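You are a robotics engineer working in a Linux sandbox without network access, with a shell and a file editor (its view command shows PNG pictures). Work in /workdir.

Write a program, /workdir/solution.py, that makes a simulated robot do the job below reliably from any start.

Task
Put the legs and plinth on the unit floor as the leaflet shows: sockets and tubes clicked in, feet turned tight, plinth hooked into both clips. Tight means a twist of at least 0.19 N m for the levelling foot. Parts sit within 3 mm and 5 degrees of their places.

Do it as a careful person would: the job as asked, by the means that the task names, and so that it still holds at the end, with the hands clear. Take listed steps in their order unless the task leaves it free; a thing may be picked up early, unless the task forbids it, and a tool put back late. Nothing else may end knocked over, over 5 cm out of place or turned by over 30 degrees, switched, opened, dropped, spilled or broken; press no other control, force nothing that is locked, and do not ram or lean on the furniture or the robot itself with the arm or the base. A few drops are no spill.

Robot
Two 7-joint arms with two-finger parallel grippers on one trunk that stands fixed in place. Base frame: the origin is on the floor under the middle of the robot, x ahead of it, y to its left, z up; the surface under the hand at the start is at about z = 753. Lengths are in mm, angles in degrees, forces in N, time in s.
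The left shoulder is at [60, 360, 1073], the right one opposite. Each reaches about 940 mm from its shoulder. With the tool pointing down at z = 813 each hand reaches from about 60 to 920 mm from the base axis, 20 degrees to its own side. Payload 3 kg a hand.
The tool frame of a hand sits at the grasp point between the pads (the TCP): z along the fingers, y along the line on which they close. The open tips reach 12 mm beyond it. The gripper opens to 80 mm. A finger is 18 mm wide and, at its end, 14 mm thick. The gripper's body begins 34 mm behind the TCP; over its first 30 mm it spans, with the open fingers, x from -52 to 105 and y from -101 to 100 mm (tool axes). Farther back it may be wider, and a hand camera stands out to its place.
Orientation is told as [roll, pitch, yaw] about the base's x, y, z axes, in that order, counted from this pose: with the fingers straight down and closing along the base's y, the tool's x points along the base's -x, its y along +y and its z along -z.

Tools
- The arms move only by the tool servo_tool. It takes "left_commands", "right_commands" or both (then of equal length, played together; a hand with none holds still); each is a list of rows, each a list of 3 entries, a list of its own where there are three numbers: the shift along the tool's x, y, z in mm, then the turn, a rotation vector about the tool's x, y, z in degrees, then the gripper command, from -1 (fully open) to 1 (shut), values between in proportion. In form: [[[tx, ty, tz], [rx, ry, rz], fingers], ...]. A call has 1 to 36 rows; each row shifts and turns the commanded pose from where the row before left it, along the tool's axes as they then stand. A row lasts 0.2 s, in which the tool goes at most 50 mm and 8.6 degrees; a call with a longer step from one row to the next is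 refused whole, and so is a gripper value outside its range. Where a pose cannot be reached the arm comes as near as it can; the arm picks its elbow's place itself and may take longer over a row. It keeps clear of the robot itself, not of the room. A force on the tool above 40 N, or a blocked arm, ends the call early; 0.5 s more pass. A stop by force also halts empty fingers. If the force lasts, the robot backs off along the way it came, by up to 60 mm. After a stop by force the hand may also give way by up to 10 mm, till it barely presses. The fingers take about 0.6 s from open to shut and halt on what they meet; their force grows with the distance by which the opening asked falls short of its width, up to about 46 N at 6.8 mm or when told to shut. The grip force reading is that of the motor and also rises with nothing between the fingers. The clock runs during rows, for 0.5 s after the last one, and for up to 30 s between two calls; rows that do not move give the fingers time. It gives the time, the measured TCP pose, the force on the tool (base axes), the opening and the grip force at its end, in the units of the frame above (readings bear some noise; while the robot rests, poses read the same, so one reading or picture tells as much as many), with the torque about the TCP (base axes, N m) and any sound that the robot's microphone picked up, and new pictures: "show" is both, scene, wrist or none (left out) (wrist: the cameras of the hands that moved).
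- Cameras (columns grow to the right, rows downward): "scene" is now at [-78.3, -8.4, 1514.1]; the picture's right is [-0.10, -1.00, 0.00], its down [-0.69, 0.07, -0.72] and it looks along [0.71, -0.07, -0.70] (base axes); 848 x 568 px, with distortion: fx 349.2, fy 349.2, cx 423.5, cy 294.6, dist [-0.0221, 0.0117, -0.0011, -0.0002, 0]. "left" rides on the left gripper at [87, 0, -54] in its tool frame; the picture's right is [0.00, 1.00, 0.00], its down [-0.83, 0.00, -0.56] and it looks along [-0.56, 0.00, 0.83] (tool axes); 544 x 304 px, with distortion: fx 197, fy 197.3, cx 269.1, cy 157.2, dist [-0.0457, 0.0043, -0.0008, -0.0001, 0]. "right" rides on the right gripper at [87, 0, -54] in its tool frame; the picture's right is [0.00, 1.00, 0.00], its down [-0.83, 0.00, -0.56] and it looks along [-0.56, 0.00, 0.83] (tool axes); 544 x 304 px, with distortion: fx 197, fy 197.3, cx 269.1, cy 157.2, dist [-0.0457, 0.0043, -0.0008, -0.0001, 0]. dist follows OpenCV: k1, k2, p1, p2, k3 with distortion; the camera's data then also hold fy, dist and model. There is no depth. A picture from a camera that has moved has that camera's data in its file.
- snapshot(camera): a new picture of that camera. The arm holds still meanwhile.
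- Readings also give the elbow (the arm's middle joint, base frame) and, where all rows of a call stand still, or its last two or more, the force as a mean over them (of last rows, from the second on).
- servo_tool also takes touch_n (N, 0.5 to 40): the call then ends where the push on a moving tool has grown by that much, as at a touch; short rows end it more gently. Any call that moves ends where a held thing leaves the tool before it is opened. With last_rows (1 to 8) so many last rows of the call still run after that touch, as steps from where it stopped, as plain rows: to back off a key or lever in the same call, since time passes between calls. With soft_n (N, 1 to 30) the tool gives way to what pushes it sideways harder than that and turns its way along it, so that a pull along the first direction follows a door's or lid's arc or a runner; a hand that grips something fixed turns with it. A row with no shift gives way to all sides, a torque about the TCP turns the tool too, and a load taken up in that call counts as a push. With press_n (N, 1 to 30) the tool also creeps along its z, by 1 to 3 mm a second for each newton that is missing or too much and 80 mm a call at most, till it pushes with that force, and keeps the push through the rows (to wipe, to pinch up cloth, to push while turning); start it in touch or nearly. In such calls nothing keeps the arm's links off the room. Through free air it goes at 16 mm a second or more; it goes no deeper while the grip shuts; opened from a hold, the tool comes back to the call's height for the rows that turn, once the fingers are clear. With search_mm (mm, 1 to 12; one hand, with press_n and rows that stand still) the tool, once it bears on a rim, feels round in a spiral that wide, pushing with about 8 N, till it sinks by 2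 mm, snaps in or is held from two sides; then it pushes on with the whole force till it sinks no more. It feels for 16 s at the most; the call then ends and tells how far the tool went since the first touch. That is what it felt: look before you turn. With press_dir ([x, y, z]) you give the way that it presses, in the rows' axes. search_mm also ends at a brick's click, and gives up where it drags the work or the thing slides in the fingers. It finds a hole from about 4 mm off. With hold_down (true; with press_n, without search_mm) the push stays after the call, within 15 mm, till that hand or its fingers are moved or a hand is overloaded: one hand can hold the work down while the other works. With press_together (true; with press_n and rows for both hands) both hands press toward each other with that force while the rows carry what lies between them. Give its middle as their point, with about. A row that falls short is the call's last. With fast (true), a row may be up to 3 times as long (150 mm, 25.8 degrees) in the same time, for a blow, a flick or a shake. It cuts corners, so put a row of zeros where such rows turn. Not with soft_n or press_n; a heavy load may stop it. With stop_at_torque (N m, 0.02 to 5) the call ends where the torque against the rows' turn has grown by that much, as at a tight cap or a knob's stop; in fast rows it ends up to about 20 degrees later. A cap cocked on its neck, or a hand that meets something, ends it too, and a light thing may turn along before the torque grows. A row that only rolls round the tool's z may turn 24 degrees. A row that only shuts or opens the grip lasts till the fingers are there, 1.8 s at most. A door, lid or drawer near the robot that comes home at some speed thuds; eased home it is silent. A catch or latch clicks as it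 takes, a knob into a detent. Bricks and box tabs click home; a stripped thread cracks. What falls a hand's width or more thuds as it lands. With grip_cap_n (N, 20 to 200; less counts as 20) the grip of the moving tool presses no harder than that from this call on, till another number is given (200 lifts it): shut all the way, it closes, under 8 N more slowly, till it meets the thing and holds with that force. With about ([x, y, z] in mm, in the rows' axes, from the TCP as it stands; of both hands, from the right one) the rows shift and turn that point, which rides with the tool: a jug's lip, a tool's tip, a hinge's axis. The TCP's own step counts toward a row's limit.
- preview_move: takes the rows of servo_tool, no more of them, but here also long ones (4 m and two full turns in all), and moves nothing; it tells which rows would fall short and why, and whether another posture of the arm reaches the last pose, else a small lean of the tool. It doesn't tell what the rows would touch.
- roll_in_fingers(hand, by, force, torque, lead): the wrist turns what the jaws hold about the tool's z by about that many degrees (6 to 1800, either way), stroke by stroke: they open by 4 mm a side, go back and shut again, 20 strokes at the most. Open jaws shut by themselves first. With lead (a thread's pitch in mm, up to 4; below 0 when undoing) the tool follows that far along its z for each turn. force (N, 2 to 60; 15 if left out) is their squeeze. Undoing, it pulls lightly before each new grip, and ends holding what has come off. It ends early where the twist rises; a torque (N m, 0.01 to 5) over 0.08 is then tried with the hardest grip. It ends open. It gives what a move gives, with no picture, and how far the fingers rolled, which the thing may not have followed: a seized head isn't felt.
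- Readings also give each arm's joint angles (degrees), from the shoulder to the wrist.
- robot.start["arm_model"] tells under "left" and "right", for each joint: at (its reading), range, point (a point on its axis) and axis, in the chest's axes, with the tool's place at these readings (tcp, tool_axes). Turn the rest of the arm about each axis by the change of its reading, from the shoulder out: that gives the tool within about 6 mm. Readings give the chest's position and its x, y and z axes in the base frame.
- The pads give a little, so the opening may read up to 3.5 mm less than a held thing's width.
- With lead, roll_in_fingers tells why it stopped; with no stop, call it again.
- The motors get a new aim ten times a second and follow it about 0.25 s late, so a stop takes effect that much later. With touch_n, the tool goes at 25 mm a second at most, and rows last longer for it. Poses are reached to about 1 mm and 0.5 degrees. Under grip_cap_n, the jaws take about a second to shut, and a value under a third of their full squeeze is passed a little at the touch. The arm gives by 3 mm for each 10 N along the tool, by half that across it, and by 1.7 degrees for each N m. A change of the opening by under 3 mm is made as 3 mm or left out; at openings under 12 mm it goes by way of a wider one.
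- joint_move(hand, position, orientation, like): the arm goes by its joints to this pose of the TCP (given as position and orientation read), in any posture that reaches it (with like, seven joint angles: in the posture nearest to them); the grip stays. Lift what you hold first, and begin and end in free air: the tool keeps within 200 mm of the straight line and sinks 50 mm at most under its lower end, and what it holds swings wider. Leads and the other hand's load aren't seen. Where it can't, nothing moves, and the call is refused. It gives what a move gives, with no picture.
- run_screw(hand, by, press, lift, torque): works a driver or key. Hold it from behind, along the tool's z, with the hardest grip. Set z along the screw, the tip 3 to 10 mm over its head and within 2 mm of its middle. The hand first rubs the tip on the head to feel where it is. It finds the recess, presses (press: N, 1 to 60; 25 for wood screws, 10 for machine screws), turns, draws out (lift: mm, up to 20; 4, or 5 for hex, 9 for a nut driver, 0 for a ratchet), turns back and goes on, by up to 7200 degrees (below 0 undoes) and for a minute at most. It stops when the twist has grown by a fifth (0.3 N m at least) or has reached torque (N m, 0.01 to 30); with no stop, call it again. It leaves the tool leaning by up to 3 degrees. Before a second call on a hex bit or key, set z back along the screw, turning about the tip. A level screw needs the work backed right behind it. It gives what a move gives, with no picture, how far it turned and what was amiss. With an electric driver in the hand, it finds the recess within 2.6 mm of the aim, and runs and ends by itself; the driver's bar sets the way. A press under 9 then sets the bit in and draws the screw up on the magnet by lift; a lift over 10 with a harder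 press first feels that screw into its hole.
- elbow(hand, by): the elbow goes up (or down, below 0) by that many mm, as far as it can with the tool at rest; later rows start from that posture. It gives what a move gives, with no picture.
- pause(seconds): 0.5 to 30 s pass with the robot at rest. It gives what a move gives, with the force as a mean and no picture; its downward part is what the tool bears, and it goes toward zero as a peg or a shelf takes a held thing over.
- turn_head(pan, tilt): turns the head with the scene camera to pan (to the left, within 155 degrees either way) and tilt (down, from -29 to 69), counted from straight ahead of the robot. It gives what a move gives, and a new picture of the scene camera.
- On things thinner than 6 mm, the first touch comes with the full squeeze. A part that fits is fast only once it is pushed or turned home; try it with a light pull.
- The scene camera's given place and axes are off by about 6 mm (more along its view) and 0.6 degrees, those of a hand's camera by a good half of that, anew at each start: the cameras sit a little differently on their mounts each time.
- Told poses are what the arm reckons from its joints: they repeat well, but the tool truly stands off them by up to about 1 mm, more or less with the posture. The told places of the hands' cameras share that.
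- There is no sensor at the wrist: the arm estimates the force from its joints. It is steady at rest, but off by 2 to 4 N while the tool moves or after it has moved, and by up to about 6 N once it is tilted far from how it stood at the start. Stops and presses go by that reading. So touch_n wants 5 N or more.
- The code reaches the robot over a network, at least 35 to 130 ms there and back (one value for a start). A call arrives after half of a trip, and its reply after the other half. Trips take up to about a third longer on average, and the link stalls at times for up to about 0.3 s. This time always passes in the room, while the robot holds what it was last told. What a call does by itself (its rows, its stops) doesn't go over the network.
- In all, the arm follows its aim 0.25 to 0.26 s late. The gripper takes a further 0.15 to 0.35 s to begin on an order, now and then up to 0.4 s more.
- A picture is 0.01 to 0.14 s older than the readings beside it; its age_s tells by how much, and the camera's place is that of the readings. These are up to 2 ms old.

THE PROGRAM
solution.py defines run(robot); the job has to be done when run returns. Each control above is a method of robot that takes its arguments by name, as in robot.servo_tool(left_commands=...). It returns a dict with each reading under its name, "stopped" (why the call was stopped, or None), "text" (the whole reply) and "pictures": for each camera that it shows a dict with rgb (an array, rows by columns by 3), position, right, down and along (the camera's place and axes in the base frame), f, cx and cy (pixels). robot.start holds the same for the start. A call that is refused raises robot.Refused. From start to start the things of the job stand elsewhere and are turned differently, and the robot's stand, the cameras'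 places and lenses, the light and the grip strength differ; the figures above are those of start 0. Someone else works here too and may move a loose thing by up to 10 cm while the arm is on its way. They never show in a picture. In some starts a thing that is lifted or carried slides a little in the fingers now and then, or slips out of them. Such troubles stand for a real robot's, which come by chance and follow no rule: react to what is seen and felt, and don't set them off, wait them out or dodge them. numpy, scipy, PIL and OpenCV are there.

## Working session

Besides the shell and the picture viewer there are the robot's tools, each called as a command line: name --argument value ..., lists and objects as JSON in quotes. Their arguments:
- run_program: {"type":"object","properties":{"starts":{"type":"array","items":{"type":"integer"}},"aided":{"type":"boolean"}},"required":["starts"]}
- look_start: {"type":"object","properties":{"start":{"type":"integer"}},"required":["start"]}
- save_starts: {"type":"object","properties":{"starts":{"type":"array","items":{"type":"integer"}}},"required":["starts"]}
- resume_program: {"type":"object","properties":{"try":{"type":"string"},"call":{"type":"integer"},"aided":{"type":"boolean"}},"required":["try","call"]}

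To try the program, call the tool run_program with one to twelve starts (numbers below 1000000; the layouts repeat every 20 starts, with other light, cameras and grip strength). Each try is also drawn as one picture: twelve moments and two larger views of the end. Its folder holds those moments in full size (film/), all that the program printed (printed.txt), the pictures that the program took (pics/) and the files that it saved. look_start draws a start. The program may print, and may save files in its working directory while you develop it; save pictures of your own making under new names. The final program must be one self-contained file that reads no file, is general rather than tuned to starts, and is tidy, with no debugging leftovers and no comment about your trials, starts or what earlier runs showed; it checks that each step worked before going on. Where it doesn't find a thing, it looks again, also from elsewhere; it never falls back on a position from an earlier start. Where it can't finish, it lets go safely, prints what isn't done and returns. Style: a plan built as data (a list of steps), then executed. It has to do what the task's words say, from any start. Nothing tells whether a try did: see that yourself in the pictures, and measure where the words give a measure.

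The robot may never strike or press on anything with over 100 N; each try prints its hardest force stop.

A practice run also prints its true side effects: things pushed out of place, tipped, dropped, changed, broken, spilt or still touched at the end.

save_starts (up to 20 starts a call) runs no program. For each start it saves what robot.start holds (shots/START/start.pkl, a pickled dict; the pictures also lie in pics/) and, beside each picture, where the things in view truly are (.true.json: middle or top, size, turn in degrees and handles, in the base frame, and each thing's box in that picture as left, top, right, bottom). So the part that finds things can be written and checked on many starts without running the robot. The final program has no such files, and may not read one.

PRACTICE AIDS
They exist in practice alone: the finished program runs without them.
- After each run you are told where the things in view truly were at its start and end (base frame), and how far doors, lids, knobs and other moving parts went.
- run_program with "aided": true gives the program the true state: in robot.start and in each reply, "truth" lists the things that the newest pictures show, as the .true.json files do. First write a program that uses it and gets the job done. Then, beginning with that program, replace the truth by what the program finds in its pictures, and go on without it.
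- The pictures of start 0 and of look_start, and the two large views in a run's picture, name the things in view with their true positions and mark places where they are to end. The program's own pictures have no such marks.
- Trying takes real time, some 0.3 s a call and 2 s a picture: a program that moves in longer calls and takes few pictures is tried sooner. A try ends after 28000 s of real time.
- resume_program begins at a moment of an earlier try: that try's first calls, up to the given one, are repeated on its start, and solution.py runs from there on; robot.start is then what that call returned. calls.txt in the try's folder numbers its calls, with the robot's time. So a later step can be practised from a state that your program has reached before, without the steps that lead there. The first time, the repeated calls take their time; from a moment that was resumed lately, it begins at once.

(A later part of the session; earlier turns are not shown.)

```bash
cd /workdir && wc -l src/*.py && cat src/10_geometry.py src/15_parts.py
```

```text
  198 src/10_geometry.py
   58 src/15_parts.py
  325 src/20_vision.py
  215 src/30_arm.py
  151 src/40_cell.py
  149 src/50_moves.py
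  226 src/60_steps.py
 1322 total
import itertools
from dataclasses import dataclass, field, replace
from functools import cached_property

import cv2
import numpy as np
from scipy.ndimage import gaussian_filter, map_coordinates, maximum_filter
from scipy.optimize import least_squares
from scipy.spatial.transform import Rotation

# ---------------------------------------------------------------------------- geometry
# Lengths are in mm and angles in degrees. A pose is a 4 x 4 matrix.

X, Y, Z = np.eye(3)
inverse = np.linalg.inv


def length(v):
    return np.linalg.norm(v, axis=-1)


def unit(v):
    return v / length(v)[..., None]


def turn(axis, degrees):
    return Rotation.from_rotvec(np.multiply(axis, degrees), degrees=True).as_matrix()


def frame(origin=(0, 0, 0), axes=np.eye(3)):
    pose = np.eye(4)
    pose[:3, :3], pose[:3, 3] = axes, origin
    return pose


def shifted(pose, shift):
    return frame(pose[:3, 3] + shift, pose[:3, :3])


def spun(pose, degrees):
    return pose @ frame(axes=turn(Z, degrees))


def carry(pose, points):
    return np.asarray(points, float) @ pose[:3, :3].T + pose[:3, 3]


def difference(a, b):
    """The shift and the rotation vector that take pose a to pose b, in the axes of a."""
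    step = inverse(a) @ b
    return step[:3, 3], Rotation.from_matrix(step[:3, :3]).as_rotvec(degrees=True)


def axes_along(z, x_hint):
    z = unit(z)
    x = unit(x_hint - z * (x_hint @ z))
    return np.column_stack([x, np.cross(z, x), z])


def heading(v):
    return np.degrees(np.arctan2(v[..., 1], v[..., 0]))


def wrap(degrees):
    return (degrees + 180) % 360 - 180


def angle_between(a, b):
    return np.degrees(np.arccos(np.clip(unit(a) @ unit(b), -1, 1)))


def grid(*ticks):
    return np.stack(np.meshgrid(*ticks, indexing="ij"), axis=-1).astype(float)


def circle(radius, z=0.0, count=32):
    angles = np.linspace(0, 2 * np.pi, count, endpoint=False)
    return np.column_stack([radius * np.cos(angles), radius * np.sin(angles), np.full(count, z)])


def spaced(low, high, step):
    return np.linspace(low, high, int(np.ceil(abs(high - low) / step)) + 1)


@dataclass
class Box:
    low: tuple
    high: tuple

    @cached_property
    def corners(self):
        return grid(*zip(self.low, self.high)).reshape(-1, 3)

    def surface(self, step):
        points = grid(*(spaced(a, b, step) for a, b in zip(self.low, self.high))).reshape(-1, 3)
        return points[(np.isclose(points, self.low) | np.isclose(points, self.high)).any(axis=1)]

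    def distance(self, points):
        out = np.maximum(self.low - points, points - self.high)
        return length(np.maximum(out, 0)) + np.minimum(out.max(axis=-1), 0)


@dataclass
class Drum:
    """A cylinder along z; with a bore it is a pipe, with a low radius a cone."""
    radius: float
    low: float
    high: float
    centre: tuple = (0, 0, 0)
    bore: float = -np.inf
    low_radius: float = 0.0

    @cached_property
    def corners(self):
        return np.vstack([circle(self.low_radius or self.radius, self.low),
                          circle(self.radius, self.high)]) + self.centre

    def surface(self, step):
        count = max(6, int(2 * np.pi * self.radius / step))
        return np.vstack([circle(self.radius, z, count) for z in spaced(self.low, self.high, step)]) + self.centre

    def distance(self, points):
        points = points - self.centre
        r, z = length(points[..., :2]), points[..., 2]
        side, end = np.maximum(r - self.radius, self.bore - r), np.maximum(self.low - z, z - self.high)
        return np.hypot(np.maximum(side, 0), np.maximum(end, 0)) + np.minimum(np.maximum(side, end), 0)


@dataclass(eq=False)
class Shape:
    name: str
    colour: str
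    solids: list
    round: bool = False                         # looks the same at any turn about its z
    tilts: tuple = (0,)                         # the tilts at which it comes to rest on a flat top
    yaws: range = range(0, 360, 24)             # the headings to try when looking for it
    sunk: float = 0.0                           # how deep it stands in its tray
    seat: float = 0.0                           # its height over the unit floor when fitted
    entry: float = 0.0                          # how far above that it first meets what takes it
    grips: list = field(default_factory=list)
    dark_marks: tuple = ()                      # points, and the way they face, that tell it from itself flipped
    flip: np.ndarray = None

    @cached_property
    def corners(self):
        return np.vstack([solid.corners for solid in self.solids])

    @cached_property
    def middle(self):
        return (self.corners.min(axis=0) + self.corners.max(axis=0)) / 2

    @cached_property
    def size(self):
        return float(length(self.corners - self.middle).max())

    @cached_property
    def surface(self):
        return np.vstack([solid.surface(max(12.0, self.size / 8)) for solid in self.solids])

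    def resting(self, spot, tilt=0, yaw=0):
        """The pose in which it lies on a flat top with its middle over the spot."""
        axes = turn(Z, yaw) @ turn(Y, tilt)
        return frame((*(spot - axes @ self.middle)[:2], spot[2] - (self.corners @ axes[2]).min()), axes)


@dataclass(eq=False)
class Body:
    shape: Shape
    pose: np.ndarray
    ground: float = -np.inf                     # the height of the top that it stands on or in

    @property
    def middle(self):
        return carry(self.pose, self.shape.middle)

    @property
    def tilt(self):
        return angle_between(self.pose[:3, 2], Z)

    def at(self, pose):
        return Body(self.shape, pose, self.ground)

    def distance(self, points):
        local = carry(inverse(self.pose), points)
        return np.min([solid.distance(local) for solid in self.shape.solids], axis=0)


def clearance(points, bodies, enough=30.0):
    """The least distance from the points to the bodies, counted up to enough."""
    low, high = points.min(axis=0), points.max(axis=0)
    for body in bodies:
        middle = body.middle
        if length(middle - np.clip(middle, low, high)) < body.shape.size + enough:
            near = points[length(points - middle) < body.shape.size + enough]
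            if len(near):
                enough = min(enough, float(body.distance(near).min()))
    return enough

# ---------------------------------------------------------------------------- the things of the job
# Each part is described as it stands when fitted, with z up and x toward the plinth's side.

FINGERS_DOWN = np.diag([-1.0, 1.0, -1.0])


@dataclass(eq=False)
class Grip:
    pose: np.ndarray                # of the tool, in the part's frame
    width: float
    opening: float                  # of the fingers on their way in and out
    fits: bool                      # the part can be fitted with this grip, not only laid down anew


def grips(point, width, opening, spins, pitches, fits=True):
    return [Grip(frame(point, turn(Z, spin) @ turn(Y, pitch) @ FINGERS_DOWN), width, opening, fits)
            for spin in spins for pitch in pitches]


ALL_ROUND, UPRIGHT = range(0, 360, 15), range(-30, 31, 10)
SOCKET = Shape("socket", "black", [Drum(7.5, -12, 0), Drum(29, 0, 4), Drum(20.5, 4, 26, bore=16.3)],
               round=True, tilts=(29, 111, 180), sunk=12, seat=0, entry=12,
               grips=grips((0, 0, 25), 41, 56, ALL_ROUND, UPRIGHT)
               + grips((0, 0, 2), 58, 74, ALL_ROUND, (-145, -70, 70, 145), fits=False))
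TUBE = Shape("tube", "grey", [Drum(16, 0, 74, bore=10), Drum(19, 33, 36)],
             round=True, tilts=(0, 85, 95, 180), sunk=10, seat=6, entry=20,
             grips=grips((0, 0, 61), 32, 50, ALL_ROUND, UPRIGHT)
             + grips((-2.5, 0, 55), 32, 50, ALL_ROUND, (-48, -42, 42, 48), fits=False)
             + grips((-2.5, 0, 17), 32, 50, ALL_ROUND, (-135, 135), fits=False),
             dark_marks=[((0, 0, 74), Z)], flip=frame((0, 0, 74), turn(X, 180)))
FOOT = Shape("foot", "black", [Drum(9, 0, 30), Drum(14, 30, 35), Drum(22, 35, 41, low_radius=14), Drum(27.5, 41, 53)],
             round=True, tilts=(0, 66, 180), sunk=15, seat=50.5, entry=29.5,
             grips=grips((0, 0, 50), 54, 72, ALL_ROUND, UPRIGHT)
             + grips((0, 0, 35), 54, 72, ALL_ROUND, (-128, 128), fits=False))
CLIP = Shape("clip", "red", [Drum(20.3, 0, 16, bore=16.5), Box((18, -4.7, 0), (32, 4.7, 16)),
                             Drum(7.5, 0, 16, centre=(38, 0, 0))], seat=42, entry=38,
             grips=grips((0, 0, 17), 40, 56, (-30, -15, 0, 15, 30, 150, 165, 180, 195, 210), (-15, -8, 0, 8, 15))
             + [grip for way in range(90, 271, 30) for grip in
                grips(turn(Z, way) @ (18.4, 0, 17), 5, 24, (way - 90, way + 90), (-15, 0, 15), fits=False)])
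PLINTH = Shape("plinth", "grey", [Box((-8, y, 0), (8, y + 74.5, 98)) for y in (-149, -74.5, 0, 74.5)]
               + [Box((-25, y - 5, 45), (-8, y + 5, 70)) for y in (-98, 98)],
               yaws=range(0, 360, 10), seat=0, entry=14,
               grips=[grip for y in (-62, 62) for grip in grips((0, y, 94), 16, 28, (-90, 90), (-35, -30, 0, 30, 35))],
               dark_marks=[((-10, y, 66), -X) for y in (-98, 98)], flip=frame(axes=turn(Z, 180)))
NEEDED = {PLINTH: 1, SOCKET: 4, FOOT: 4, TUBE: 4, CLIP: 2}
PINS = {"front left": (-21, 98, 50), "front right": (-21, -98, 50)}     # on the plinth
EYE = (38, 0, 8)                                                        # on a clip

BOARD = 18                                                              # the thickness of the floor and the trays
FLOOR = Shape("floor", "white", [Box((-150, -150, -BOARD), (150, 150, 0))], yaws=range(-40, 50, 10))
HOLES = {"front right": (72, -98, 0), "back right": (-100, -98, 0), "back left": (-100, 98, 0), "front left": (72, 98, 0)}
PLACES = {**HOLES, "front": (131, 0, 0)}
HOLE = Shape("hole", "dark", [Drum(8, -0.1, 0)], round=True)
HOLE_PATTERN = Shape("holes", "dark", [Drum(8, -0.1, 0, centre=place) for place in HOLES.values()])
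CLAMP = Shape("clamp", "red", [Box((-21, -11, 0), (21, 11, 28))])
LEAFLET = Shape("leaflet", "paper", [Box((0, y, z), (3, y + 140, z + 99)) for y in (-210, -70, 70) for z in (0, 99, 198)],
                tilts=(27,), yaws=range(-40, 50, 10))
```

```bash
cd /workdir && cat src/20_vision.py
```

```text
# ---------------------------------------------------------------------------- seeing

FOUND = 0.55                    # the least share of an outline that has to lie on edges of the picture
CONFIRMED = 0.4                 # the same for a thing that is where it is expected
FREE, SLIDING = (5, 5, 3, 4, 4, 10), (5, 5, 0, 0, 0, 10)        # freedoms of a fit: along and about x, y, z
DIRECTIONS = circle(1, count=16)


class Trouble(Exception):
    """A step did not go as planned."""


def ramp(values, zero, one):
    return np.clip((values - zero) / (one - zero), 0, 1)


class Camera:
    """What has been learnt about a camera: how it shows white, and how it sits off its told place."""

    def __init__(self):
        self.white, self.fix = None, np.eye(4)


class View:
    def __init__(self, picture, camera, fingers=()):
        self.camera = camera
        self.matrix = np.array([[picture["f"], 0, picture["cx"]], [0, picture.get("fy", picture["f"]), picture["cy"]],
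                                [0, 0, 1]])
        axes = np.column_stack([picture["right"], picture["down"], picture["along"]])
        self.told = frame(picture["position"], Rotation.from_matrix(axes).as_matrix())
        self.rgb = cv2.undistort(picture["rgb"].astype(np.float32), self.matrix, np.array(picture.get("dist", [0.0] * 5)))
        self.blind = np.full(self.rgb.shape[:2], np.inf, np.float32)
        for corners in fingers:
            self.paint(self.blind, corners, 0)
        self.blind = cv2.erode(self.blind, np.ones((3, 3)))

    @property
    def pose(self):
        return self.told @ self.camera.fix

    def project(self, points, pose=None):
        """Columns and rows of points, and their depths."""
        pose = self.pose if pose is None else pose
        scaled = (points - pose[:3, 3]) @ (pose[:3, :3] @ self.matrix.T)
        depth = np.maximum(scaled[..., 2], 5.0)
        return scaled[..., :2] / depth[..., None], scaled[..., 2]

    def paint(self, image, corners, value):
        pixels, depth = self.project(corners)
        if depth.min() > 5:
            hull = cv2.convexHull(np.round(pixels).astype(np.int32))
            mask = cv2.fillConvexPoly(np.zeros(image.shape, np.uint8), hull, 1)
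            np.minimum(image, value, out=image, where=mask > 0)

    def colours(self, pixels):
        return np.stack([sample(self.rgb[..., channel], pixels, np.nan) for channel in range(3)], axis=-1)

    def likeness(self, colour):
        """For each pixel, from 0 to 1: how much it looks like that colour."""
        rgb = cv2.GaussianBlur(self.rgb, (0, 0), 0.7) / self.camera.white.astype(np.float32)
        light = rgb.mean(axis=2)
        red, warm = (rgb[..., 0] - rgb[..., 1]) / (light + 0.05), (rgb[..., 0] - rgb[..., 2]) / (light + 0.05)
        reddish = ramp(red, 0.35, 0.65) * ramp(warm / np.maximum(red, 0.1), 1.7, 1.4)
        if colour == "red":
            return reddish
        if colour == "black":
            return ramp(light + 0.2 * warm, 0.45, 0.3) * (1 - reddish)
        plain = ramp(warm, 0.42, 0.25)
        if colour == "grey":
            return plain * ramp(light, 0.12, 0.24) * ramp(light + 2.5 * np.minimum(warm, 0.02), 1.0, 0.7)
        zero, one = {"dark": (0.8, 0.64), "white": (0.4, 0.6), "paper": (0.12, 0.26)}[colour]
        return plain * ramp(light, zero, one)


def sample(image, pixels, outside=0.0):
    return map_coordinates(image, [pixels[..., 1], pixels[..., 0]], order=1, cval=outside)


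class Sight:
    """A view made ready to look for things of one colour among the other, known ones."""

    def __init__(self, view, colour, others):
        self.view, self.colour, self.likeness, self.response_cache = view, colour, view.likeness(colour), {}
        self.cover = np.minimum(view.blind, 1e4)        # for each pixel, the depth beyond which nothing is seen
        for body in others:
            for solid in body.shape.solids:
                corners = carry(body.pose, solid.corners)
                depth = view.project(corners.mean(axis=0))[1] - 6
                view.paint(self.cover, corners, 0 if body.shape.colour == colour else depth)
        self.cover = cv2.erode(self.cover, np.ones((5, 5)))

    def shows(self, points):
        pixels, depth = self.view.project(points)
        return pixels, (depth > 5) & (depth < sample(self.cover, pixels.round()))

    def outline(self, body):
        """Points of a body on its outline, and the outward directions there."""
        points, outward, hulls = [], [], []
        for solid in body.shape.solids:
            corners = carry(body.pose, solid.corners)
            pixels = self.view.project(corners)[0]
            first = cv2.convexHull(pixels.astype(np.float32), returnPoints=False).ravel()
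            second = np.roll(first, -1)
            sides = pixels[second] - pixels[first]
            normals, ends = unit(sides + 1e-9)[:, ::-1] * (1, -1), np.cumsum(length(sides))
            stations = np.linspace(0, ends[-1], int(np.clip(ends[-1] / 3, 8, 70)), endpoint=False)
            side = np.searchsorted(ends, stations, side="right")
            back = ((ends[side] - stations) / length(sides)[side])[:, None]
            points.append(back * corners[first[side]] + (1 - back) * corners[second[side]])
            outward.append(normals[side])
            hulls.append((normals, (normals * pixels[first]).sum(axis=1)))
        points, outward = np.vstack(points), np.vstack(outward)
        beside = self.view.project(points)[0] + 1.5 * outward
        keep = np.all([(beside @ normals.T - offsets).max(axis=1) > 0 for normals, offsets in hulls], axis=0)
        keep &= points[:, 2] > body.ground - 1.5
        return points[keep], outward[keep]

    def borders(self, inside, outside):
        """How well the colours on the two sides of an edge suit the outline of the sought thing."""
        return inside * (1 - (0.35 if self.colour == "grey" else 0.75) * outside)

    def responses(self, slack):
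        """For each outward direction and pixel: how much it looks like an outline within slack pixels."""
        if not self.response_cache:
            smooth = cv2.GaussianBlur(self.view.rgb, (0, 0), 0.8) / self.view.camera.white.astype(np.float32)
            down, right = np.gradient(smooth, axis=(0, 1))
            slopes = [length(right * x + down * y) for x, y, _ in DIRECTIONS[:len(DIRECTIONS) // 2].tolist()] * 2
            self.response_cache[0] = [
                ramp(slopes[k] - slopes[k - len(slopes) // 4], 0.01, 0.05)
                * self.borders(*(np.roll(self.likeness, np.round(way * direction[1::-1]).astype(int), (0, 1))
                                 for way in (2.4, -2.4))) for k, direction in enumerate(DIRECTIONS)]
        if slack not in self.response_cache:
            disc = cv2.getStructuringElement(cv2.MORPH_ELLIPSE, (2 * slack + 1,) * 2)
            self.response_cache[slack] = np.array([cv2.blur(cv2.dilate(response, disc), (slack | 1,) * 2)
                                                   for response in self.response_cache[0]])
        return self.response_cache[slack]

    def support(self, body, shifts, slack_mm):
        """For each shift of the body: how much of its outline the picture bears out, and how much of it shows."""
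        points, outward = self.outline(body)
        pixels, shown = self.shows(points + shifts[:, None])
        slack = slack_mm * self.view.matrix[0, 0] / length(body.middle - self.view.pose[:3, 3])
        responses = self.responses(int(np.clip(np.round(slack), 1, 10)))
        columns, rows = np.moveaxis(np.round(pixels * shown[..., None]).astype(int), -1, 0)
        borne = responses[np.argmax(outward @ DIRECTIONS[:, :2].T, axis=1), rows, columns]
        return (borne * shown).sum(axis=1), shown.sum(axis=1) + 0.1 * len(points) + 1

    def edges(self, body, reach):
        """The outline's points that show, their outward directions, the edges that lie nearest, their strengths."""
        points, outward = self.outline(body)
        pixels, shown = self.shows(points)
        points, outward, pixels = points[shown], outward[shown], pixels[shown]
        offsets = np.arange(-reach - 2.5, reach + 2.6, 0.5)
        line = pixels[:, None] + outward[:, None] * offsets[:, None]
        colours, likeness, offsets = self.view.colours(line) / self.view.camera.white, sample(self.likeness, line), offsets[5:-5]
        slope = np.nan_to_num(length(colours[:, 6:-4] - colours[:, 4:-6]))
        fitting = self.borders(likeness[:, :-10], likeness[:, 10:])
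        best = np.argmax(np.sqrt(slope) * fitting * (1 - 0.4 * (offsets / reach) ** 2), axis=1)
        near = np.abs(offsets - offsets[best, None]) <= 2
        weights = near * np.maximum(slope - 0.6 * (near * slope).max(axis=1, keepdims=True), 0) + 1e-9 * near
        found = (weights * offsets).sum(axis=1) / weights.sum(axis=1)
        strength = (ramp(slope, 0.015, 0.045) * ramp(fitting, 0.1, 0.55))[np.arange(len(best)), best]
        return points, outward, pixels + outward * found[:, None], strength


def shift_onto(body, sights, shifts, slack_mm):
    """Moves the body by that one of the shifts which suits the pictures best, and tells how well."""
    borne, shown = np.sum([sight.support(body, shifts, slack_mm) for sight in sights], axis=0)
    best = np.argmax(borne / shown)
    body.pose = shifted(body.pose, shifts[best])
    return borne[best] / shown[best]


def fit(body, sights, freedom, axes=np.eye(3)):
    """Draws the body onto the edges in the pictures, and tells the share of its outline that then lies on them.

    Its freedom is how far it may be off, along and about the given axes."""
    start, pivot, freedom = body.pose, body.middle, np.array(freedom, float)

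    def motion(amounts):
        move = amounts * freedom
        return frame(pivot + axes @ move[:3], turn(axes @ move[3:], 1)) @ frame(-pivot)

    def misses(amounts, marks, since):
        step = motion(amounts) @ inverse(motion(since))
        return np.concatenate([((sight.view.project(carry(step, points))[0] - edge) * outward).sum(axis=1)
                               for sight, (points, outward, edge, _) in zip(sights, marks)])

    amounts = np.zeros(6)
    for reach in (6, 4, 3, 2):
        marks, since = [sight.edges(body, reach) for sight in sights], amounts
        strength = np.concatenate([mark[3] for mark in marks])
        amounts = least_squares(lambda a: np.r_[strength * np.arcsinh(misses(a, marks, since) / (0.25 * reach)) / 2, a],
                                amounts, method="lm", ftol=1e-3).x
        body.pose = motion(amounts) @ start
    return float((strength * ramp(np.abs(misses(amounts, marks, since)), 1.8, 0.8)).sum() / (len(strength) + 10))


def likely_spots(sights, area, heights, size):
    """Places in the area where the sought colour shows from all sides, the clearest first."""
    step = size / 8
    points = grid(spaced(area[0][0], area[1][0], step), spaced(area[0][1], area[1][1], step), heights)
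    total, count = 0, 0
    for sight in sights:
        pixels, shown = sight.shows(points)
        total, count = total + shown * sample(sight.likeness, pixels), count + shown
    share = gaussian_filter(total / np.maximum(count, min(2, len(sights))), (3, 3, 0), mode="constant").max(axis=2)
    peaks = (share == maximum_filter(share, 7)) & (share > 0.25)
    return points[peaks][np.argsort(-share[peaks]), 0, :2]


def best_match(guesses, sights, spread, freedom, axes=np.eye(3)):
    """Of some guesses at one thing, each up to spread off along the first two axes, the best and how good it is."""
    ticks = np.linspace(-spread, spread, 11)
    shifts = grid(ticks, ticks, [0]).reshape(-1, 3) @ axes.T
    guesses = sorted(guesses, key=lambda guess: -shift_onto(guess, sights, shifts, spread / 8))[:14]
    guesses = sorted(guesses, key=lambda guess: -shift_onto(guess, sights, shifts / 4, spread / 24))[:5]
    scores = [(fit(guess, sights, freedom, axes) + shift_onto(guess, sights, np.zeros((1, 3)), 0)) / 2 for guess in guesses]
    return guesses[int(np.argmax(scores))], max(scores)


def right_way_round(body, sights):
    """Flips a body whose outline is nearly the same both ways, where its dark marks say so."""
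    def evidence(pose):
        total = 0.0
        for sight in sights:
            light = sight.view.rgb.mean(axis=2)
            points, outward = sight.outline(body)
            pixels, shown = sight.shows(points)
            for point, facing in body.shape.dark_marks:
                mark = carry(pose, point)
                pixel, seen = sight.shows(mark[None])
                squareness = (pose[:3, :3] @ facing) @ unit(sight.view.pose[:3, 3] - mark)
                if seen[0] and squareness > 0.25 and shown.any():
                    own = np.median(sample(light, (pixels - 2.5 * outward)[shown]))
                    total += squareness * (0.75 - sample(light, pixel)[0] / own)
        return total

    if body.shape.dark_marks:
        body.pose = max(body.pose, body.pose @ body.shape.flip, key=evidence)


def settle(body, sights, levels):
    """Puts a body that was seen close to one of its ways to lie exactly so."""
    shape, middle, axes = body.shape, body.middle, body.pose[:3, :3]
    yaw = heading(axes[:, 2] if shape.round or shape.tilts[0] else axes[:, 0])
    if shape.round:
        axes = turn(Z, yaw) @ turn(Y, body.tilt)
        body.pose = frame(middle - axes @ shape.middle, axes)
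    ways = ways_to_lie(shape, middle[:2], levels, [yaw])
    offs = [max(abs(way.middle[2] - middle[2]) / 8, angle_between(way.pose[:3, 2], axes[:, 2]) / 7) for way in ways]
    if min(offs) < 1:
        way = ways[int(np.argmin(offs))]
        body.pose, body.ground = way.pose, way.ground
        fit(body, sights, SLIDING)


def ways_to_lie(shape, spot, levels, yaws=None):
    """The poses that a loose thing may have at a spot: in its tray, or at rest on a top of one of the levels."""
    ways = [Body(shape, shape.resting((*spot, levels[0] - shape.sunk)), levels[0])] if shape.sunk else []
    for level, tilt in itertools.product(levels, shape.tilts):
        turns = [0] if shape.round and tilt % 180 == 0 else yaws or shape.yaws
        ways += [Body(shape, shape.resting((*spot, level), tilt, yaw), level) for yaw in turns]
    return ways


def find(shapes, views, known, area, levels, guesses=()):
    """What the views show of these shapes, all of one colour, in an area or at the guesses; as (quality, body)."""
    sights = [Sight(view, shapes[0].colour, known) for view in views]
    size = shapes[0].size
    heights = np.add(levels, 0.45 * np.ptp(shapes[0].corners[:, 2]))
    found = [best_match(list(guesses), sights, 6, FREE)] if guesses else []
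    for spot in likely_spots(sights, area, heights, size)[:14]:
        if all(quality < FOUND or body.distance(np.array([*spot, body.middle[2]])) > 5 for body, quality in found):
            ways = [way for shape in shapes for way in ways_to_lie(shape, spot, levels)]
            found.append(best_match(ways, sights, 0.55 * size, FREE))
    kept = []
    for body, quality in sorted(found, key=lambda entry: -entry[1]):
        if quality > FOUND and all(length(body.middle - other.middle) > 0.8 * size for _, other in kept):
            right_way_round(body, sights)
            settle(body, sights, levels)
            kept.append((quality, body))
    return kept


def white_of(views, floor):
    points = carry(floor.pose, grid(spaced(-100, 100, 20), spaced(-100, 100, 20), [0]).reshape(-1, 3))
    return np.nanmedian(np.vstack([view.colours(view.project(points)[0]) for view in views]), axis=0)


def calibrate(views, floor):
    """Corrects the floor's pose and the cameras' mounts together, so that all views agree on the four holes."""
    sights = [Sight(view, "dark", []) for view in views]
    ticks = spaced(-56, 56, 4)
    shifts = grid(ticks, ticks, spaced(-12, 12, 6)).reshape(-1, 3)
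    rough = max((Body(HOLE_PATTERN, spun(floor.pose, yaw)) for yaw in (0, 90)),
                key=lambda pattern: shift_onto(pattern, sights, shifts, 5)).pose
    marks = []
    for sight, place in itertools.product(sights, HOLES.values()):
        hole, quality = best_match([Body(HOLE, rough @ frame(place))], [sight], 10, (3, 3, 0, 0, 0, 0))
        if quality > FOUND:
            marks.append((sight.view, place, sight.view.project(hole.middle)[0]))
    cameras = list(dict.fromkeys(view.camera for view in views))
    if any(sum(view.camera is camera for view, _, _ in marks) < 10 for camera in cameras):
        raise Trouble("the holes of the floor do not show")

    def misses(amounts):
        floor.pose = spun(shifted(rough, amounts[:3]), amounts[3])
        mounts = amounts[4:].reshape(-1, 6)
        for camera, mount in zip(cameras, mounts):
            camera.fix = frame(3 * mount[:3], turn(mount[3:], 0.4))
        return np.r_[np.concatenate([np.arcsinh((view.project(carry(floor.pose, place))[0] - pixel) / 0.4)
                                     for view, place, pixel in marks]), mounts.ravel()]

    solved = least_squares(misses, np.zeros(4 + 6 * len(cameras)))
    if np.median(np.abs(misses(solved.x))) > 1.5:
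        raise Trouble("the views do not agree on the holes of the floor")

    # The holes look the same turned half round; the floor's edges tell the plinth's side, where the margin is wide.
    sights = [Sight(view, "white", []) for view in views]
    half_round = frame(2 * HOLE_PATTERN.middle * (1, 1, 0), turn(Z, 180))
    floor.pose = max(floor.pose, floor.pose @ half_round,
                     key=lambda pose: shift_onto(floor.at(pose), sights, np.zeros((1, 3)), 2))
```

```bash
cd /workdir && cat src/30_arm.py src/40_cell.py
```

```text
# ---------------------------------------------------------------------------- the arms

ROW_MM, CARRY_MM, ROW_DEGREES, ROLL_DEGREES, MAX_ROWS = 45.0, 30.0, 8.0, 23.0, 36
STILL = (np.zeros(3), np.zeros(3))
HAND = np.vstack([Box((-20, -102, -110), (20, 102, -34)).surface(17),       # housing
                  Box((-52, -16, -83), (-29, 16, -47)).surface(16),         # box on its back
                  Box((80, -16, -80), (111, 16, -50)).surface(16),          # camera
                  Box((33, -5, -92), (80, 5, -68)).surface(16),             # its stalk
                  circle(46, -110, 16), circle(88, -120, 24)])              # flange and handle
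HAND_ROOM = Shape("hand", "white", [Box((-52, -102, -130), (111, 102, -34)), Drum(110, -330, -130)])
PAD = Box((-9, 0, -6), (9, 14, 12))
FINGER = np.vstack([PAD.surface(7), *(grid((-10, 0, 10), (outer - 8, outer), [z]).reshape(-1, 3)
                                      for outer, z in ((18, -12), (22, -17), (26, -23), (26, -32)))])
FINGER_OUTLINES = [PAD.corners,
                   np.vstack([Box((-9, 6, -6), (9, 16, 12)).corners, Box((-11, 10, -40), (11, 40, -22)).corners])]
CAMERA_AT, CLEAR_VIEW = np.array([87, 0, -54]), turn(Y, -24) @ Z            # in the tool's frame


def both_fingers(points, opening):
    one = points + Y * opening / 2
    return [one, one * (1, -1, 1)]


class Arm:
    def __init__(self, cell, name):
        self.cell, self.robot, self.name = cell, cell.robot, name
        self.side = 1 if name == "left" else -1
        start = self.robot.start
        model = start["arm_model"][name]
        point, axis = np.array(model["point"]), np.array(model["axis"])
        self.shoulder = np.array(start["chest position"]) + point[0] @ np.array(start["chest axes"])
        self.span = length(point[3] - point[1]) + length(point[5] - point[3])
        to_tcp = np.array(model["tcp"]) - point[5]
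        self.hand_length, self.wrist_offset = abs(to_tcp @ axis[6]), length(np.cross(to_tcp, axis[6]))
        self.twist_range = np.sort(-self.side * np.array(model["range"][6])) + (14, -14)
        self.camera = Camera()
        self.aim = self.pose                            # the commanded pose
        self.asked_opening = float(self.read("opening"))
        self.held, self.grip = None, None               # the part in the fingers, and how it lies in them
        self.heard = ""

    def read(self, what):
        return np.array(self.cell.reading[f"{self.name}_{what}"], float)

    @property
    def pose(self):
        angles = Rotation.from_euler("xyz", self.read("orientation"), degrees=True)
        return frame(self.read("position"), angles.as_matrix() @ FINGERS_DOWN)

    def look(self):
        picture = self.robot.snapshot(camera=self.name)["pictures"][self.name]
        return View(picture, self.camera, [carry(self.pose, finger) for outline in FINGER_OUTLINES
                                           for finger in both_fingers(outline, self.read("opening"))])

    # -- what the arm can reach; these take one pose or an array of them

    def wrist(self, pose):
        along = pose[..., :3, 2]
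        flange = pose[..., :3, 3] - self.hand_length * along
        return flange + self.wrist_offset * unit(np.cross(np.cross(along, self.shoulder - flange), along))

    def spare_reach(self, pose):
        return self.span - length(self.wrist(pose) - self.shoulder)

    def twist(self, pose):
        """The last joint's angle: how far the tool is turned about its z from camera-toward-shoulder."""
        toward = np.einsum("...i,...ij->...j", self.shoulder - pose[..., :3, 3], pose[..., :3, :3])
        middle = self.twist_range.mean()
        return middle + wrap(-heading(toward) - middle)

    def strain(self, pose):
        """How awkward a pose is; infinite where it is out of reach."""
        lean, twist, spare = angle_between(pose[..., :3, 2], -Z), self.twist(pose), self.spare_reach(pose)
        within = (lean < 55) & (spare > 0.5) & (twist > self.twist_range[0]) & (twist < self.twist_range[1])
        return np.where(within, (lean / 20) ** 2 + (twist / 100) ** 2 + 30 / (np.abs(spare) + 10), np.inf)

    # -- poses and the room that they take

    def posed(self, position, direction=-Z, twist=0.0):
        position = np.asarray(position, float)
        return spun(frame(position, axes_along(direction, self.shoulder - position)), twist)

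    def viewing(self, target, distance, lean, twist):
        """The pose from which the camera has the target in the clear part of its picture."""
        outward = unit((target - self.shoulder) * (1, 1, 0))
        axes = self.posed(target, turn(np.cross(outward, Z), lean) @ -Z, twist)[:3, :3]
        return frame(target - axes @ (CAMERA_AT + distance * CLEAR_VIEW), axes)

    def room(self, poses, opening, obstacles):
        """The least distance from the hand to the obstacles; the fingers, better known, may come 5 mm closer."""
        hand = np.vstack([np.vstack([carry(pose, HAND), self.wrist(pose) + circle(55, -68, 8)]) for pose in poses])
        fingers = np.vstack([carry(pose, finger) for pose in poses for finger in both_fingers(FINGER, opening)])
        return min(clearance(hand, obstacles), clearance(fingers, obstacles) + 5)

    def crossing(self, start, goal, height):
        """Poses from over start to over goal; the last joint turns the way that it has room for."""
        first, last = self.twist(start), self.twist(goal)
        count = 1 + int(max(length((goal - start)[:2, 3]) / (CARRY_MM - 2),
                            max(length(difference(start, goal)[1]), abs(last - first)) / (ROW_DEGREES - 1)))
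        poses = []
        for share in np.linspace(0, 1, count + 1):
            mix = (1 - share) * start + share * goal
            pose = self.posed((*mix[:2, 3], height), mix[:3, 2], (1 - share) * first + share * last)
            inward = unit((self.shoulder - pose[:3, 3]) * (1, 1, 0))
            poses.append(shifted(pose, 1.1 * max(0.0, -self.spare_reach(pose)) * inward))
        return poses

    def can_reach(self, *goals):
        """Asks the robot whether the arm gets to these poses, one after the other."""
        poses = [self.aim]
        for goal in goals:
            poses += self.crossing(poses[-1], goal, goal[2, 3] + 60)[4::4] + [goal]
        rows = self.rows([difference(a, b) for a, b in zip(poses, poses[1:])])
        return "fall short" not in self.robot.preview_move(**rows)["text"]

    # -- moving

    def rows(self, steps):
        fingers = float(np.clip(1 - self.asked_opening / 40, -1, 1))
        return {self.name + "_commands": [[shift.tolist(), rotation.tolist(), fingers] for shift, rotation in steps]}

    def send(self, steps, **options):
        """Plays steps of (shift, turn) with the grip as it is asked now, and tells why they stopped, if they did."""
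        reply = self.cell.reading = self.robot.servo_tool(**self.rows(steps), **options)
        self.heard += str(reply.get("heard", ""))
        for shift, rotation in steps:
            self.aim = self.aim @ frame(shift, turn(rotation, 1))
        if reply["stopped"] or "press_n" in options:
            self.aim = self.pose
        if self.held:
            self.held.pose = self.pose @ inverse(self.grip.pose)
            if self.read("opening") < min(self.grip.width / 2, self.grip.width - 3):
                part, self.held = self.held, None
                self.cell.lose(part, f"the {part.shape.name} slipped out of the {self.name} hand")
        return reply["stopped"]

    def set_opening(self, opening):
        if opening != self.asked_opening:
            self.asked_opening = opening
            self.send([STILL])

    def steps_through(self, poses, row_mm):
        here, steps = self.aim, []
        for goal in poses:
            shift, rotation = difference(here, goal)
            count = int(np.ceil(max(length(shift) / row_mm, length(rotation) / ROW_DEGREES, 0.1)))
            steps += [(shift @ turn(rotation, k / count) / count, rotation / count) for k in range(count)]
            here = goal
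        return steps

    def glide(self, *poses, row_mm=None):
        """Straight lines through free air, and a correction where the last pose was missed."""
        for _ in range(3):
            steps = self.steps_through(poses, row_mm or (CARRY_MM if self.held else ROW_MM)) + [STILL]
            for first in range(0, len(steps), MAX_ROWS):
                stopped = self.send(steps[first:first + MAX_ROWS])
                if stopped:
                    raise Trouble(f"the {self.name} arm was stopped on its way ({stopped})")
            miss = max(map(length, difference(self.pose, poses[-1])))
            if miss < 1.5:
                return
            self.aim, poses = self.pose, poses[-1:]
        if miss > 3:
            raise Trouble(f"the {self.name} arm does not reach its aim")

    def travel(self, goal):
        """Up, across and down to the goal, as low as the things on the bench allow."""
        start, obstacles = self.aim, self.cell.obstacles(self)
        lowest = max(start[2, 3], goal[2, 3])
        for height in np.arange(lowest, lowest + 300, 10):
            poses = self.crossing(start, goal, height)
            load = [carry(pose @ inverse(self.grip.pose), self.held.shape.surface) for pose in poses] if self.held else []
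            if self.room(poses, self.read("opening"), obstacles) > 14 and not (load and clearance(np.vstack(load), obstacles) < 10):
                rise = poses[:1] if height > start[2, 3] + 1 else []
                return self.glide(*rise, *poses[1:-1], *(poses[-1:] if height > goal[2, 3] + 1 else []), goal)
        raise Trouble(f"there is no free way for the {self.name} arm")

    def park(self):
        rest = self.posed(self.shoulder + (360, self.side * 240, -50))
        if length(self.aim[:3, 3] - rest[:3, 3]) > 30:
            self.travel(rest)

    def look_round(self, target, stations):
        """Views of a spot from stations of (distance, lean, twist), or from as near to them as the arm can get."""
        views = []
        for distance, lean, twist in stations:
            poses = (self.viewing(target, distance + back, lean + more, twist) for back in (0, 60) for more in (0, 15, 30))
            pose = next((pose for pose in poses if self.spare_reach(pose) > 15
                         and self.room([pose], self.read("opening"), self.cell.obstacles(self)) > 25
                         and self.can_reach(pose)), None)
            if pose is not None:
                self.travel(pose)
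                views.append(self.look())
        return views

    # -- touching

    def feel(self, depth, force=7):
        """Goes slowly down, by that depth at most, till it touches."""
        self.send(self.steps_through([shifted(self.aim, -depth * Z)], 5.0) + [STILL], touch_n=force)

    def press(self, force, steps=(STILL,) * 3, **options):
        """Pushes straight down, however the hand leans."""
        return self.send(steps, press_n=force, press_dir=(-Z @ self.pose[:3, :3]).tolist(), **options)

    def ease(self):
        """Takes back a push, so that the hand stays where it is when the fingers open."""
        if self.read("contact_force")[2] > 6:
            self.press(1, (STILL,) * 5)

    def roll(self, degrees, **options):
        count = int(np.ceil(abs(degrees) / ROLL_DEGREES + 1e-6))
        return self.send([(np.zeros(3), Z * degrees / count)] * count + [STILL], **options)


# ---------------------------------------------------------------------------- what is known of the bench

ROUGH_LEVEL = 753                                   # of the work's top, till the hand cameras have measured it
WORK_AREA = ((350, -600), (1000, 600))
OVER_FLOOR = ((270, 0, -105), (270, 30, -60), (330, 0, 0), (225, 0, 20), (270, 30, 60), (270, 0, 105))
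SURVEY = ((300, 10, 70), (300, 10, 0), (300, 10, -70))
SECOND_SURVEY = ((240, 25, -100), (240, 0, 30), (240, 25, 100))
CLOSE_BY = ((190, 10, -60), (190, 10, 60))


def around(spot, reach):
    return spot[:2] - reach, spot[:2] + reach


class Cell:
    def __init__(self, robot):
        self.robot, self.reading = robot, robot.start
        self.arms = [Arm(self, "left"), Arm(self, "right")]
        self.floor = None
        self.boards, self.fixtures = [], []         # bench, floor and trays; clamps and leaflet
        self.loose, self.lost, self.fitted = [], [], {}
        self.in_work, self.taken_from = None, None  # the part taken last, and where it lay
        self.missed = []                            # tool poses at which a grasp failed
        self.turned = dict.fromkeys(HOLES, 0.0)     # how far each foot has been screwed in

    @property
    def levels(self):
        return [self.floor.pose[2, 3], self.floor.pose[2, 3] - BOARD]

    @property
    def things(self):
        return self.fixtures + self.loose + list(self.fitted.values())

    def other(self, arm):
        return self.arms[1 - self.arms.index(arm)]

    def obstacles(self, arm):
        return [body for body in self.boards + self.things if body is not arm.held] + [Body(HAND_ROOM, self.other(arm).pose)]

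    def use(self, arm):
        self.other(arm).park()
        return arm

    def nearest_arm(self, spot):
        return self.use(min(self.arms, key=lambda arm: length(spot - arm.shoulder)))

    def seat(self, shape, corner):
        return shifted(self.floor.pose @ frame(PLACES[corner]), Z * shape.seat)

    def lose(self, part, how):
        self.loose.remove(part)
        self.lost.append(part)
        raise Trouble(how)

    def add_board(self, low, high):
        self.boards.append(Body(Shape("board", "wood", [Box(tuple(low), tuple(high))]), self.floor.pose))

    # -- looking

    def sights(self, body, views):
        others = [thing for thing in self.things if thing is not body]
        return [Sight(view, body.shape.colour, others) for view in views]

    def measure(self, body, views, spread=6, freedom=SLIDING):
        """The pose in which the views show a body close to where it is thought to be, or None."""
        seen, quality = best_match([body.at(body.pose)], self.sights(body, views), spread, freedom)
        return seen.pose if quality > CONFIRMED else None

    def missing(self, shape):
        return NEEDED[shape] - sum(thing.shape is shape for thing in self.things)

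    def take_stock(self, looks):
        """Adds the missing parts that show best in these looks, each of (views, area)."""
        for shapes in ([PLINTH], [SOCKET, FOOT], [TUBE], [CLIP]):
            shapes = [shape for shape in shapes if self.missing(shape)]
            found = [entry for views, area in looks if shapes and views
                     for entry in find(shapes, views, self.things, area, self.levels, self.half_fitted(shapes))]
            for _, part in sorted(found, key=lambda entry: -entry[0]):
                if self.missing(part.shape) and all(length(part.middle - twin.middle) > 15 for twin in self.loose):
                    self.loose.append(part)

    def half_fitted(self, shapes):
        """Where a lost part would be if it had dropped into the place that it was meant for."""
        return [Body(part.shape, spun(shifted(self.seat(part.shape, corner), Z * rise), yaw), self.levels[0])
                for part in self.lost for corner in (["front"] if part.shape is PLINTH else HOLES) for rise in (2, 7, 12)
                for yaw in ([0] if part.shape.round else part.shape.yaws)
                if part.shape in shapes and (part.shape, corner) not in self.fitted]

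    def search(self, spots):
        """Looks for missing parts round each spot in turn, then once more from elsewhere."""
        spots = [*spots, *carry(self.floor.pose, [(x, y, 0) for x in (-70, 90) for y in (0, 280, -280)])]
        for stations, spot in itertools.product((SURVEY, SECOND_SURVEY), spots):
            if not any(map(self.missing, NEEDED)):
                break
            arm, before = self.nearest_arm(spot), list(self.loose)
            self.take_stock([(arm.look_round(spot, stations), around(spot, 220))])
            for part in [part for part in self.loose if part not in before]:
                self.inspect(part)
        if any(map(self.missing, NEEDED)):
            raise Trouble("cannot find " + " and ".join(f"a {shape.name}" for shape in NEEDED if self.missing(shape)))
        self.lost.clear()

    def inspect(self, part):
        """Takes a close look at a part seen from afar, and strikes it off if it is not there."""
        views = self.nearest_arm(part.middle).look_round(part.middle, CLOSE_BY)
        self.loose.remove(part)
        found = find([part.shape], views, self.things, around(part.middle, 30), self.levels, [part]) if views else [(1, part)]
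        for _, seen in found[:1]:
            self.loose.append(seen)
            self.in_work = seen


def find_floor(cell):
    """Finds the floor roughly from the head, then exactly with the hand cameras; notes what stands round it."""
    for arm in cell.arms:
        arm.park()
    for pan in (0, 30, -30):
        scene = View(cell.robot.turn_head(pan=pan, tilt=45)["pictures"]["scene"], Camera())
        lightness = scene.rgb.min(axis=2)
        scene.camera.white = np.median(scene.rgb[lightness >= np.percentile(lightness, 95)], axis=0)
        found = find([FLOOR], [scene], [], WORK_AREA, [ROUGH_LEVEL - BOARD])
        if found:
            break
    else:
        raise Trouble("cannot find the unit floor")
    floor, views = found[0][1], {}
    scene.camera.white, from_head = white_of([scene], floor), floor.middle
    for arm in cell.arms:
        views[arm] = cell.use(arm).look_round(floor.pose[:3, 3], OVER_FLOOR)
        arm.camera.white = white_of(views[arm], floor)
    calibrate(sum(views.values(), []), floor)
    cell.floor, cell.boards, floor.ground = floor, [floor], floor.pose[2, 3] - BOARD
    cell.add_board((-3000, -3000, -100), (3000, 3000, -BOARD))
    scene.told = shifted(scene.told, floor.middle - from_head)
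    leaflets = find([LEAFLET], [scene], [floor], around(floor.middle + 300 * X, 350), [floor.ground])[:1]
    clamps = find([CLAMP], sum(views.values(), [])[2::3], [], around(floor.middle, 200), [floor.ground])[:2]
    cell.fixtures = [body for _, body in leaflets + clamps]


def find_parts(cell):
    """Each hand looks over its side of the bench; the parts on each side mark out a tray."""
    spots = {arm: cell.floor.pose[:3, 3] + Y * arm.side * 320 for arm in reversed(cell.arms)}
    cell.take_stock([(cell.use(arm).look_round(spot, SURVEY), around(spot, 220)) for arm, spot in spots.items()])
    cell.search([])
    for side in (1, -1):
        corners = [carry(inverse(cell.floor.pose) @ part.pose, part.shape.corners) for part in cell.loose]
        corners = [points for points in corners if side * points[:, 1].mean() > 0]
        if corners:
            cell.add_board((*np.vstack(corners).min(axis=0)[:2] - 20, -BOARD), (*np.vstack(corners).max(axis=0)[:2] + 20, 0))
```

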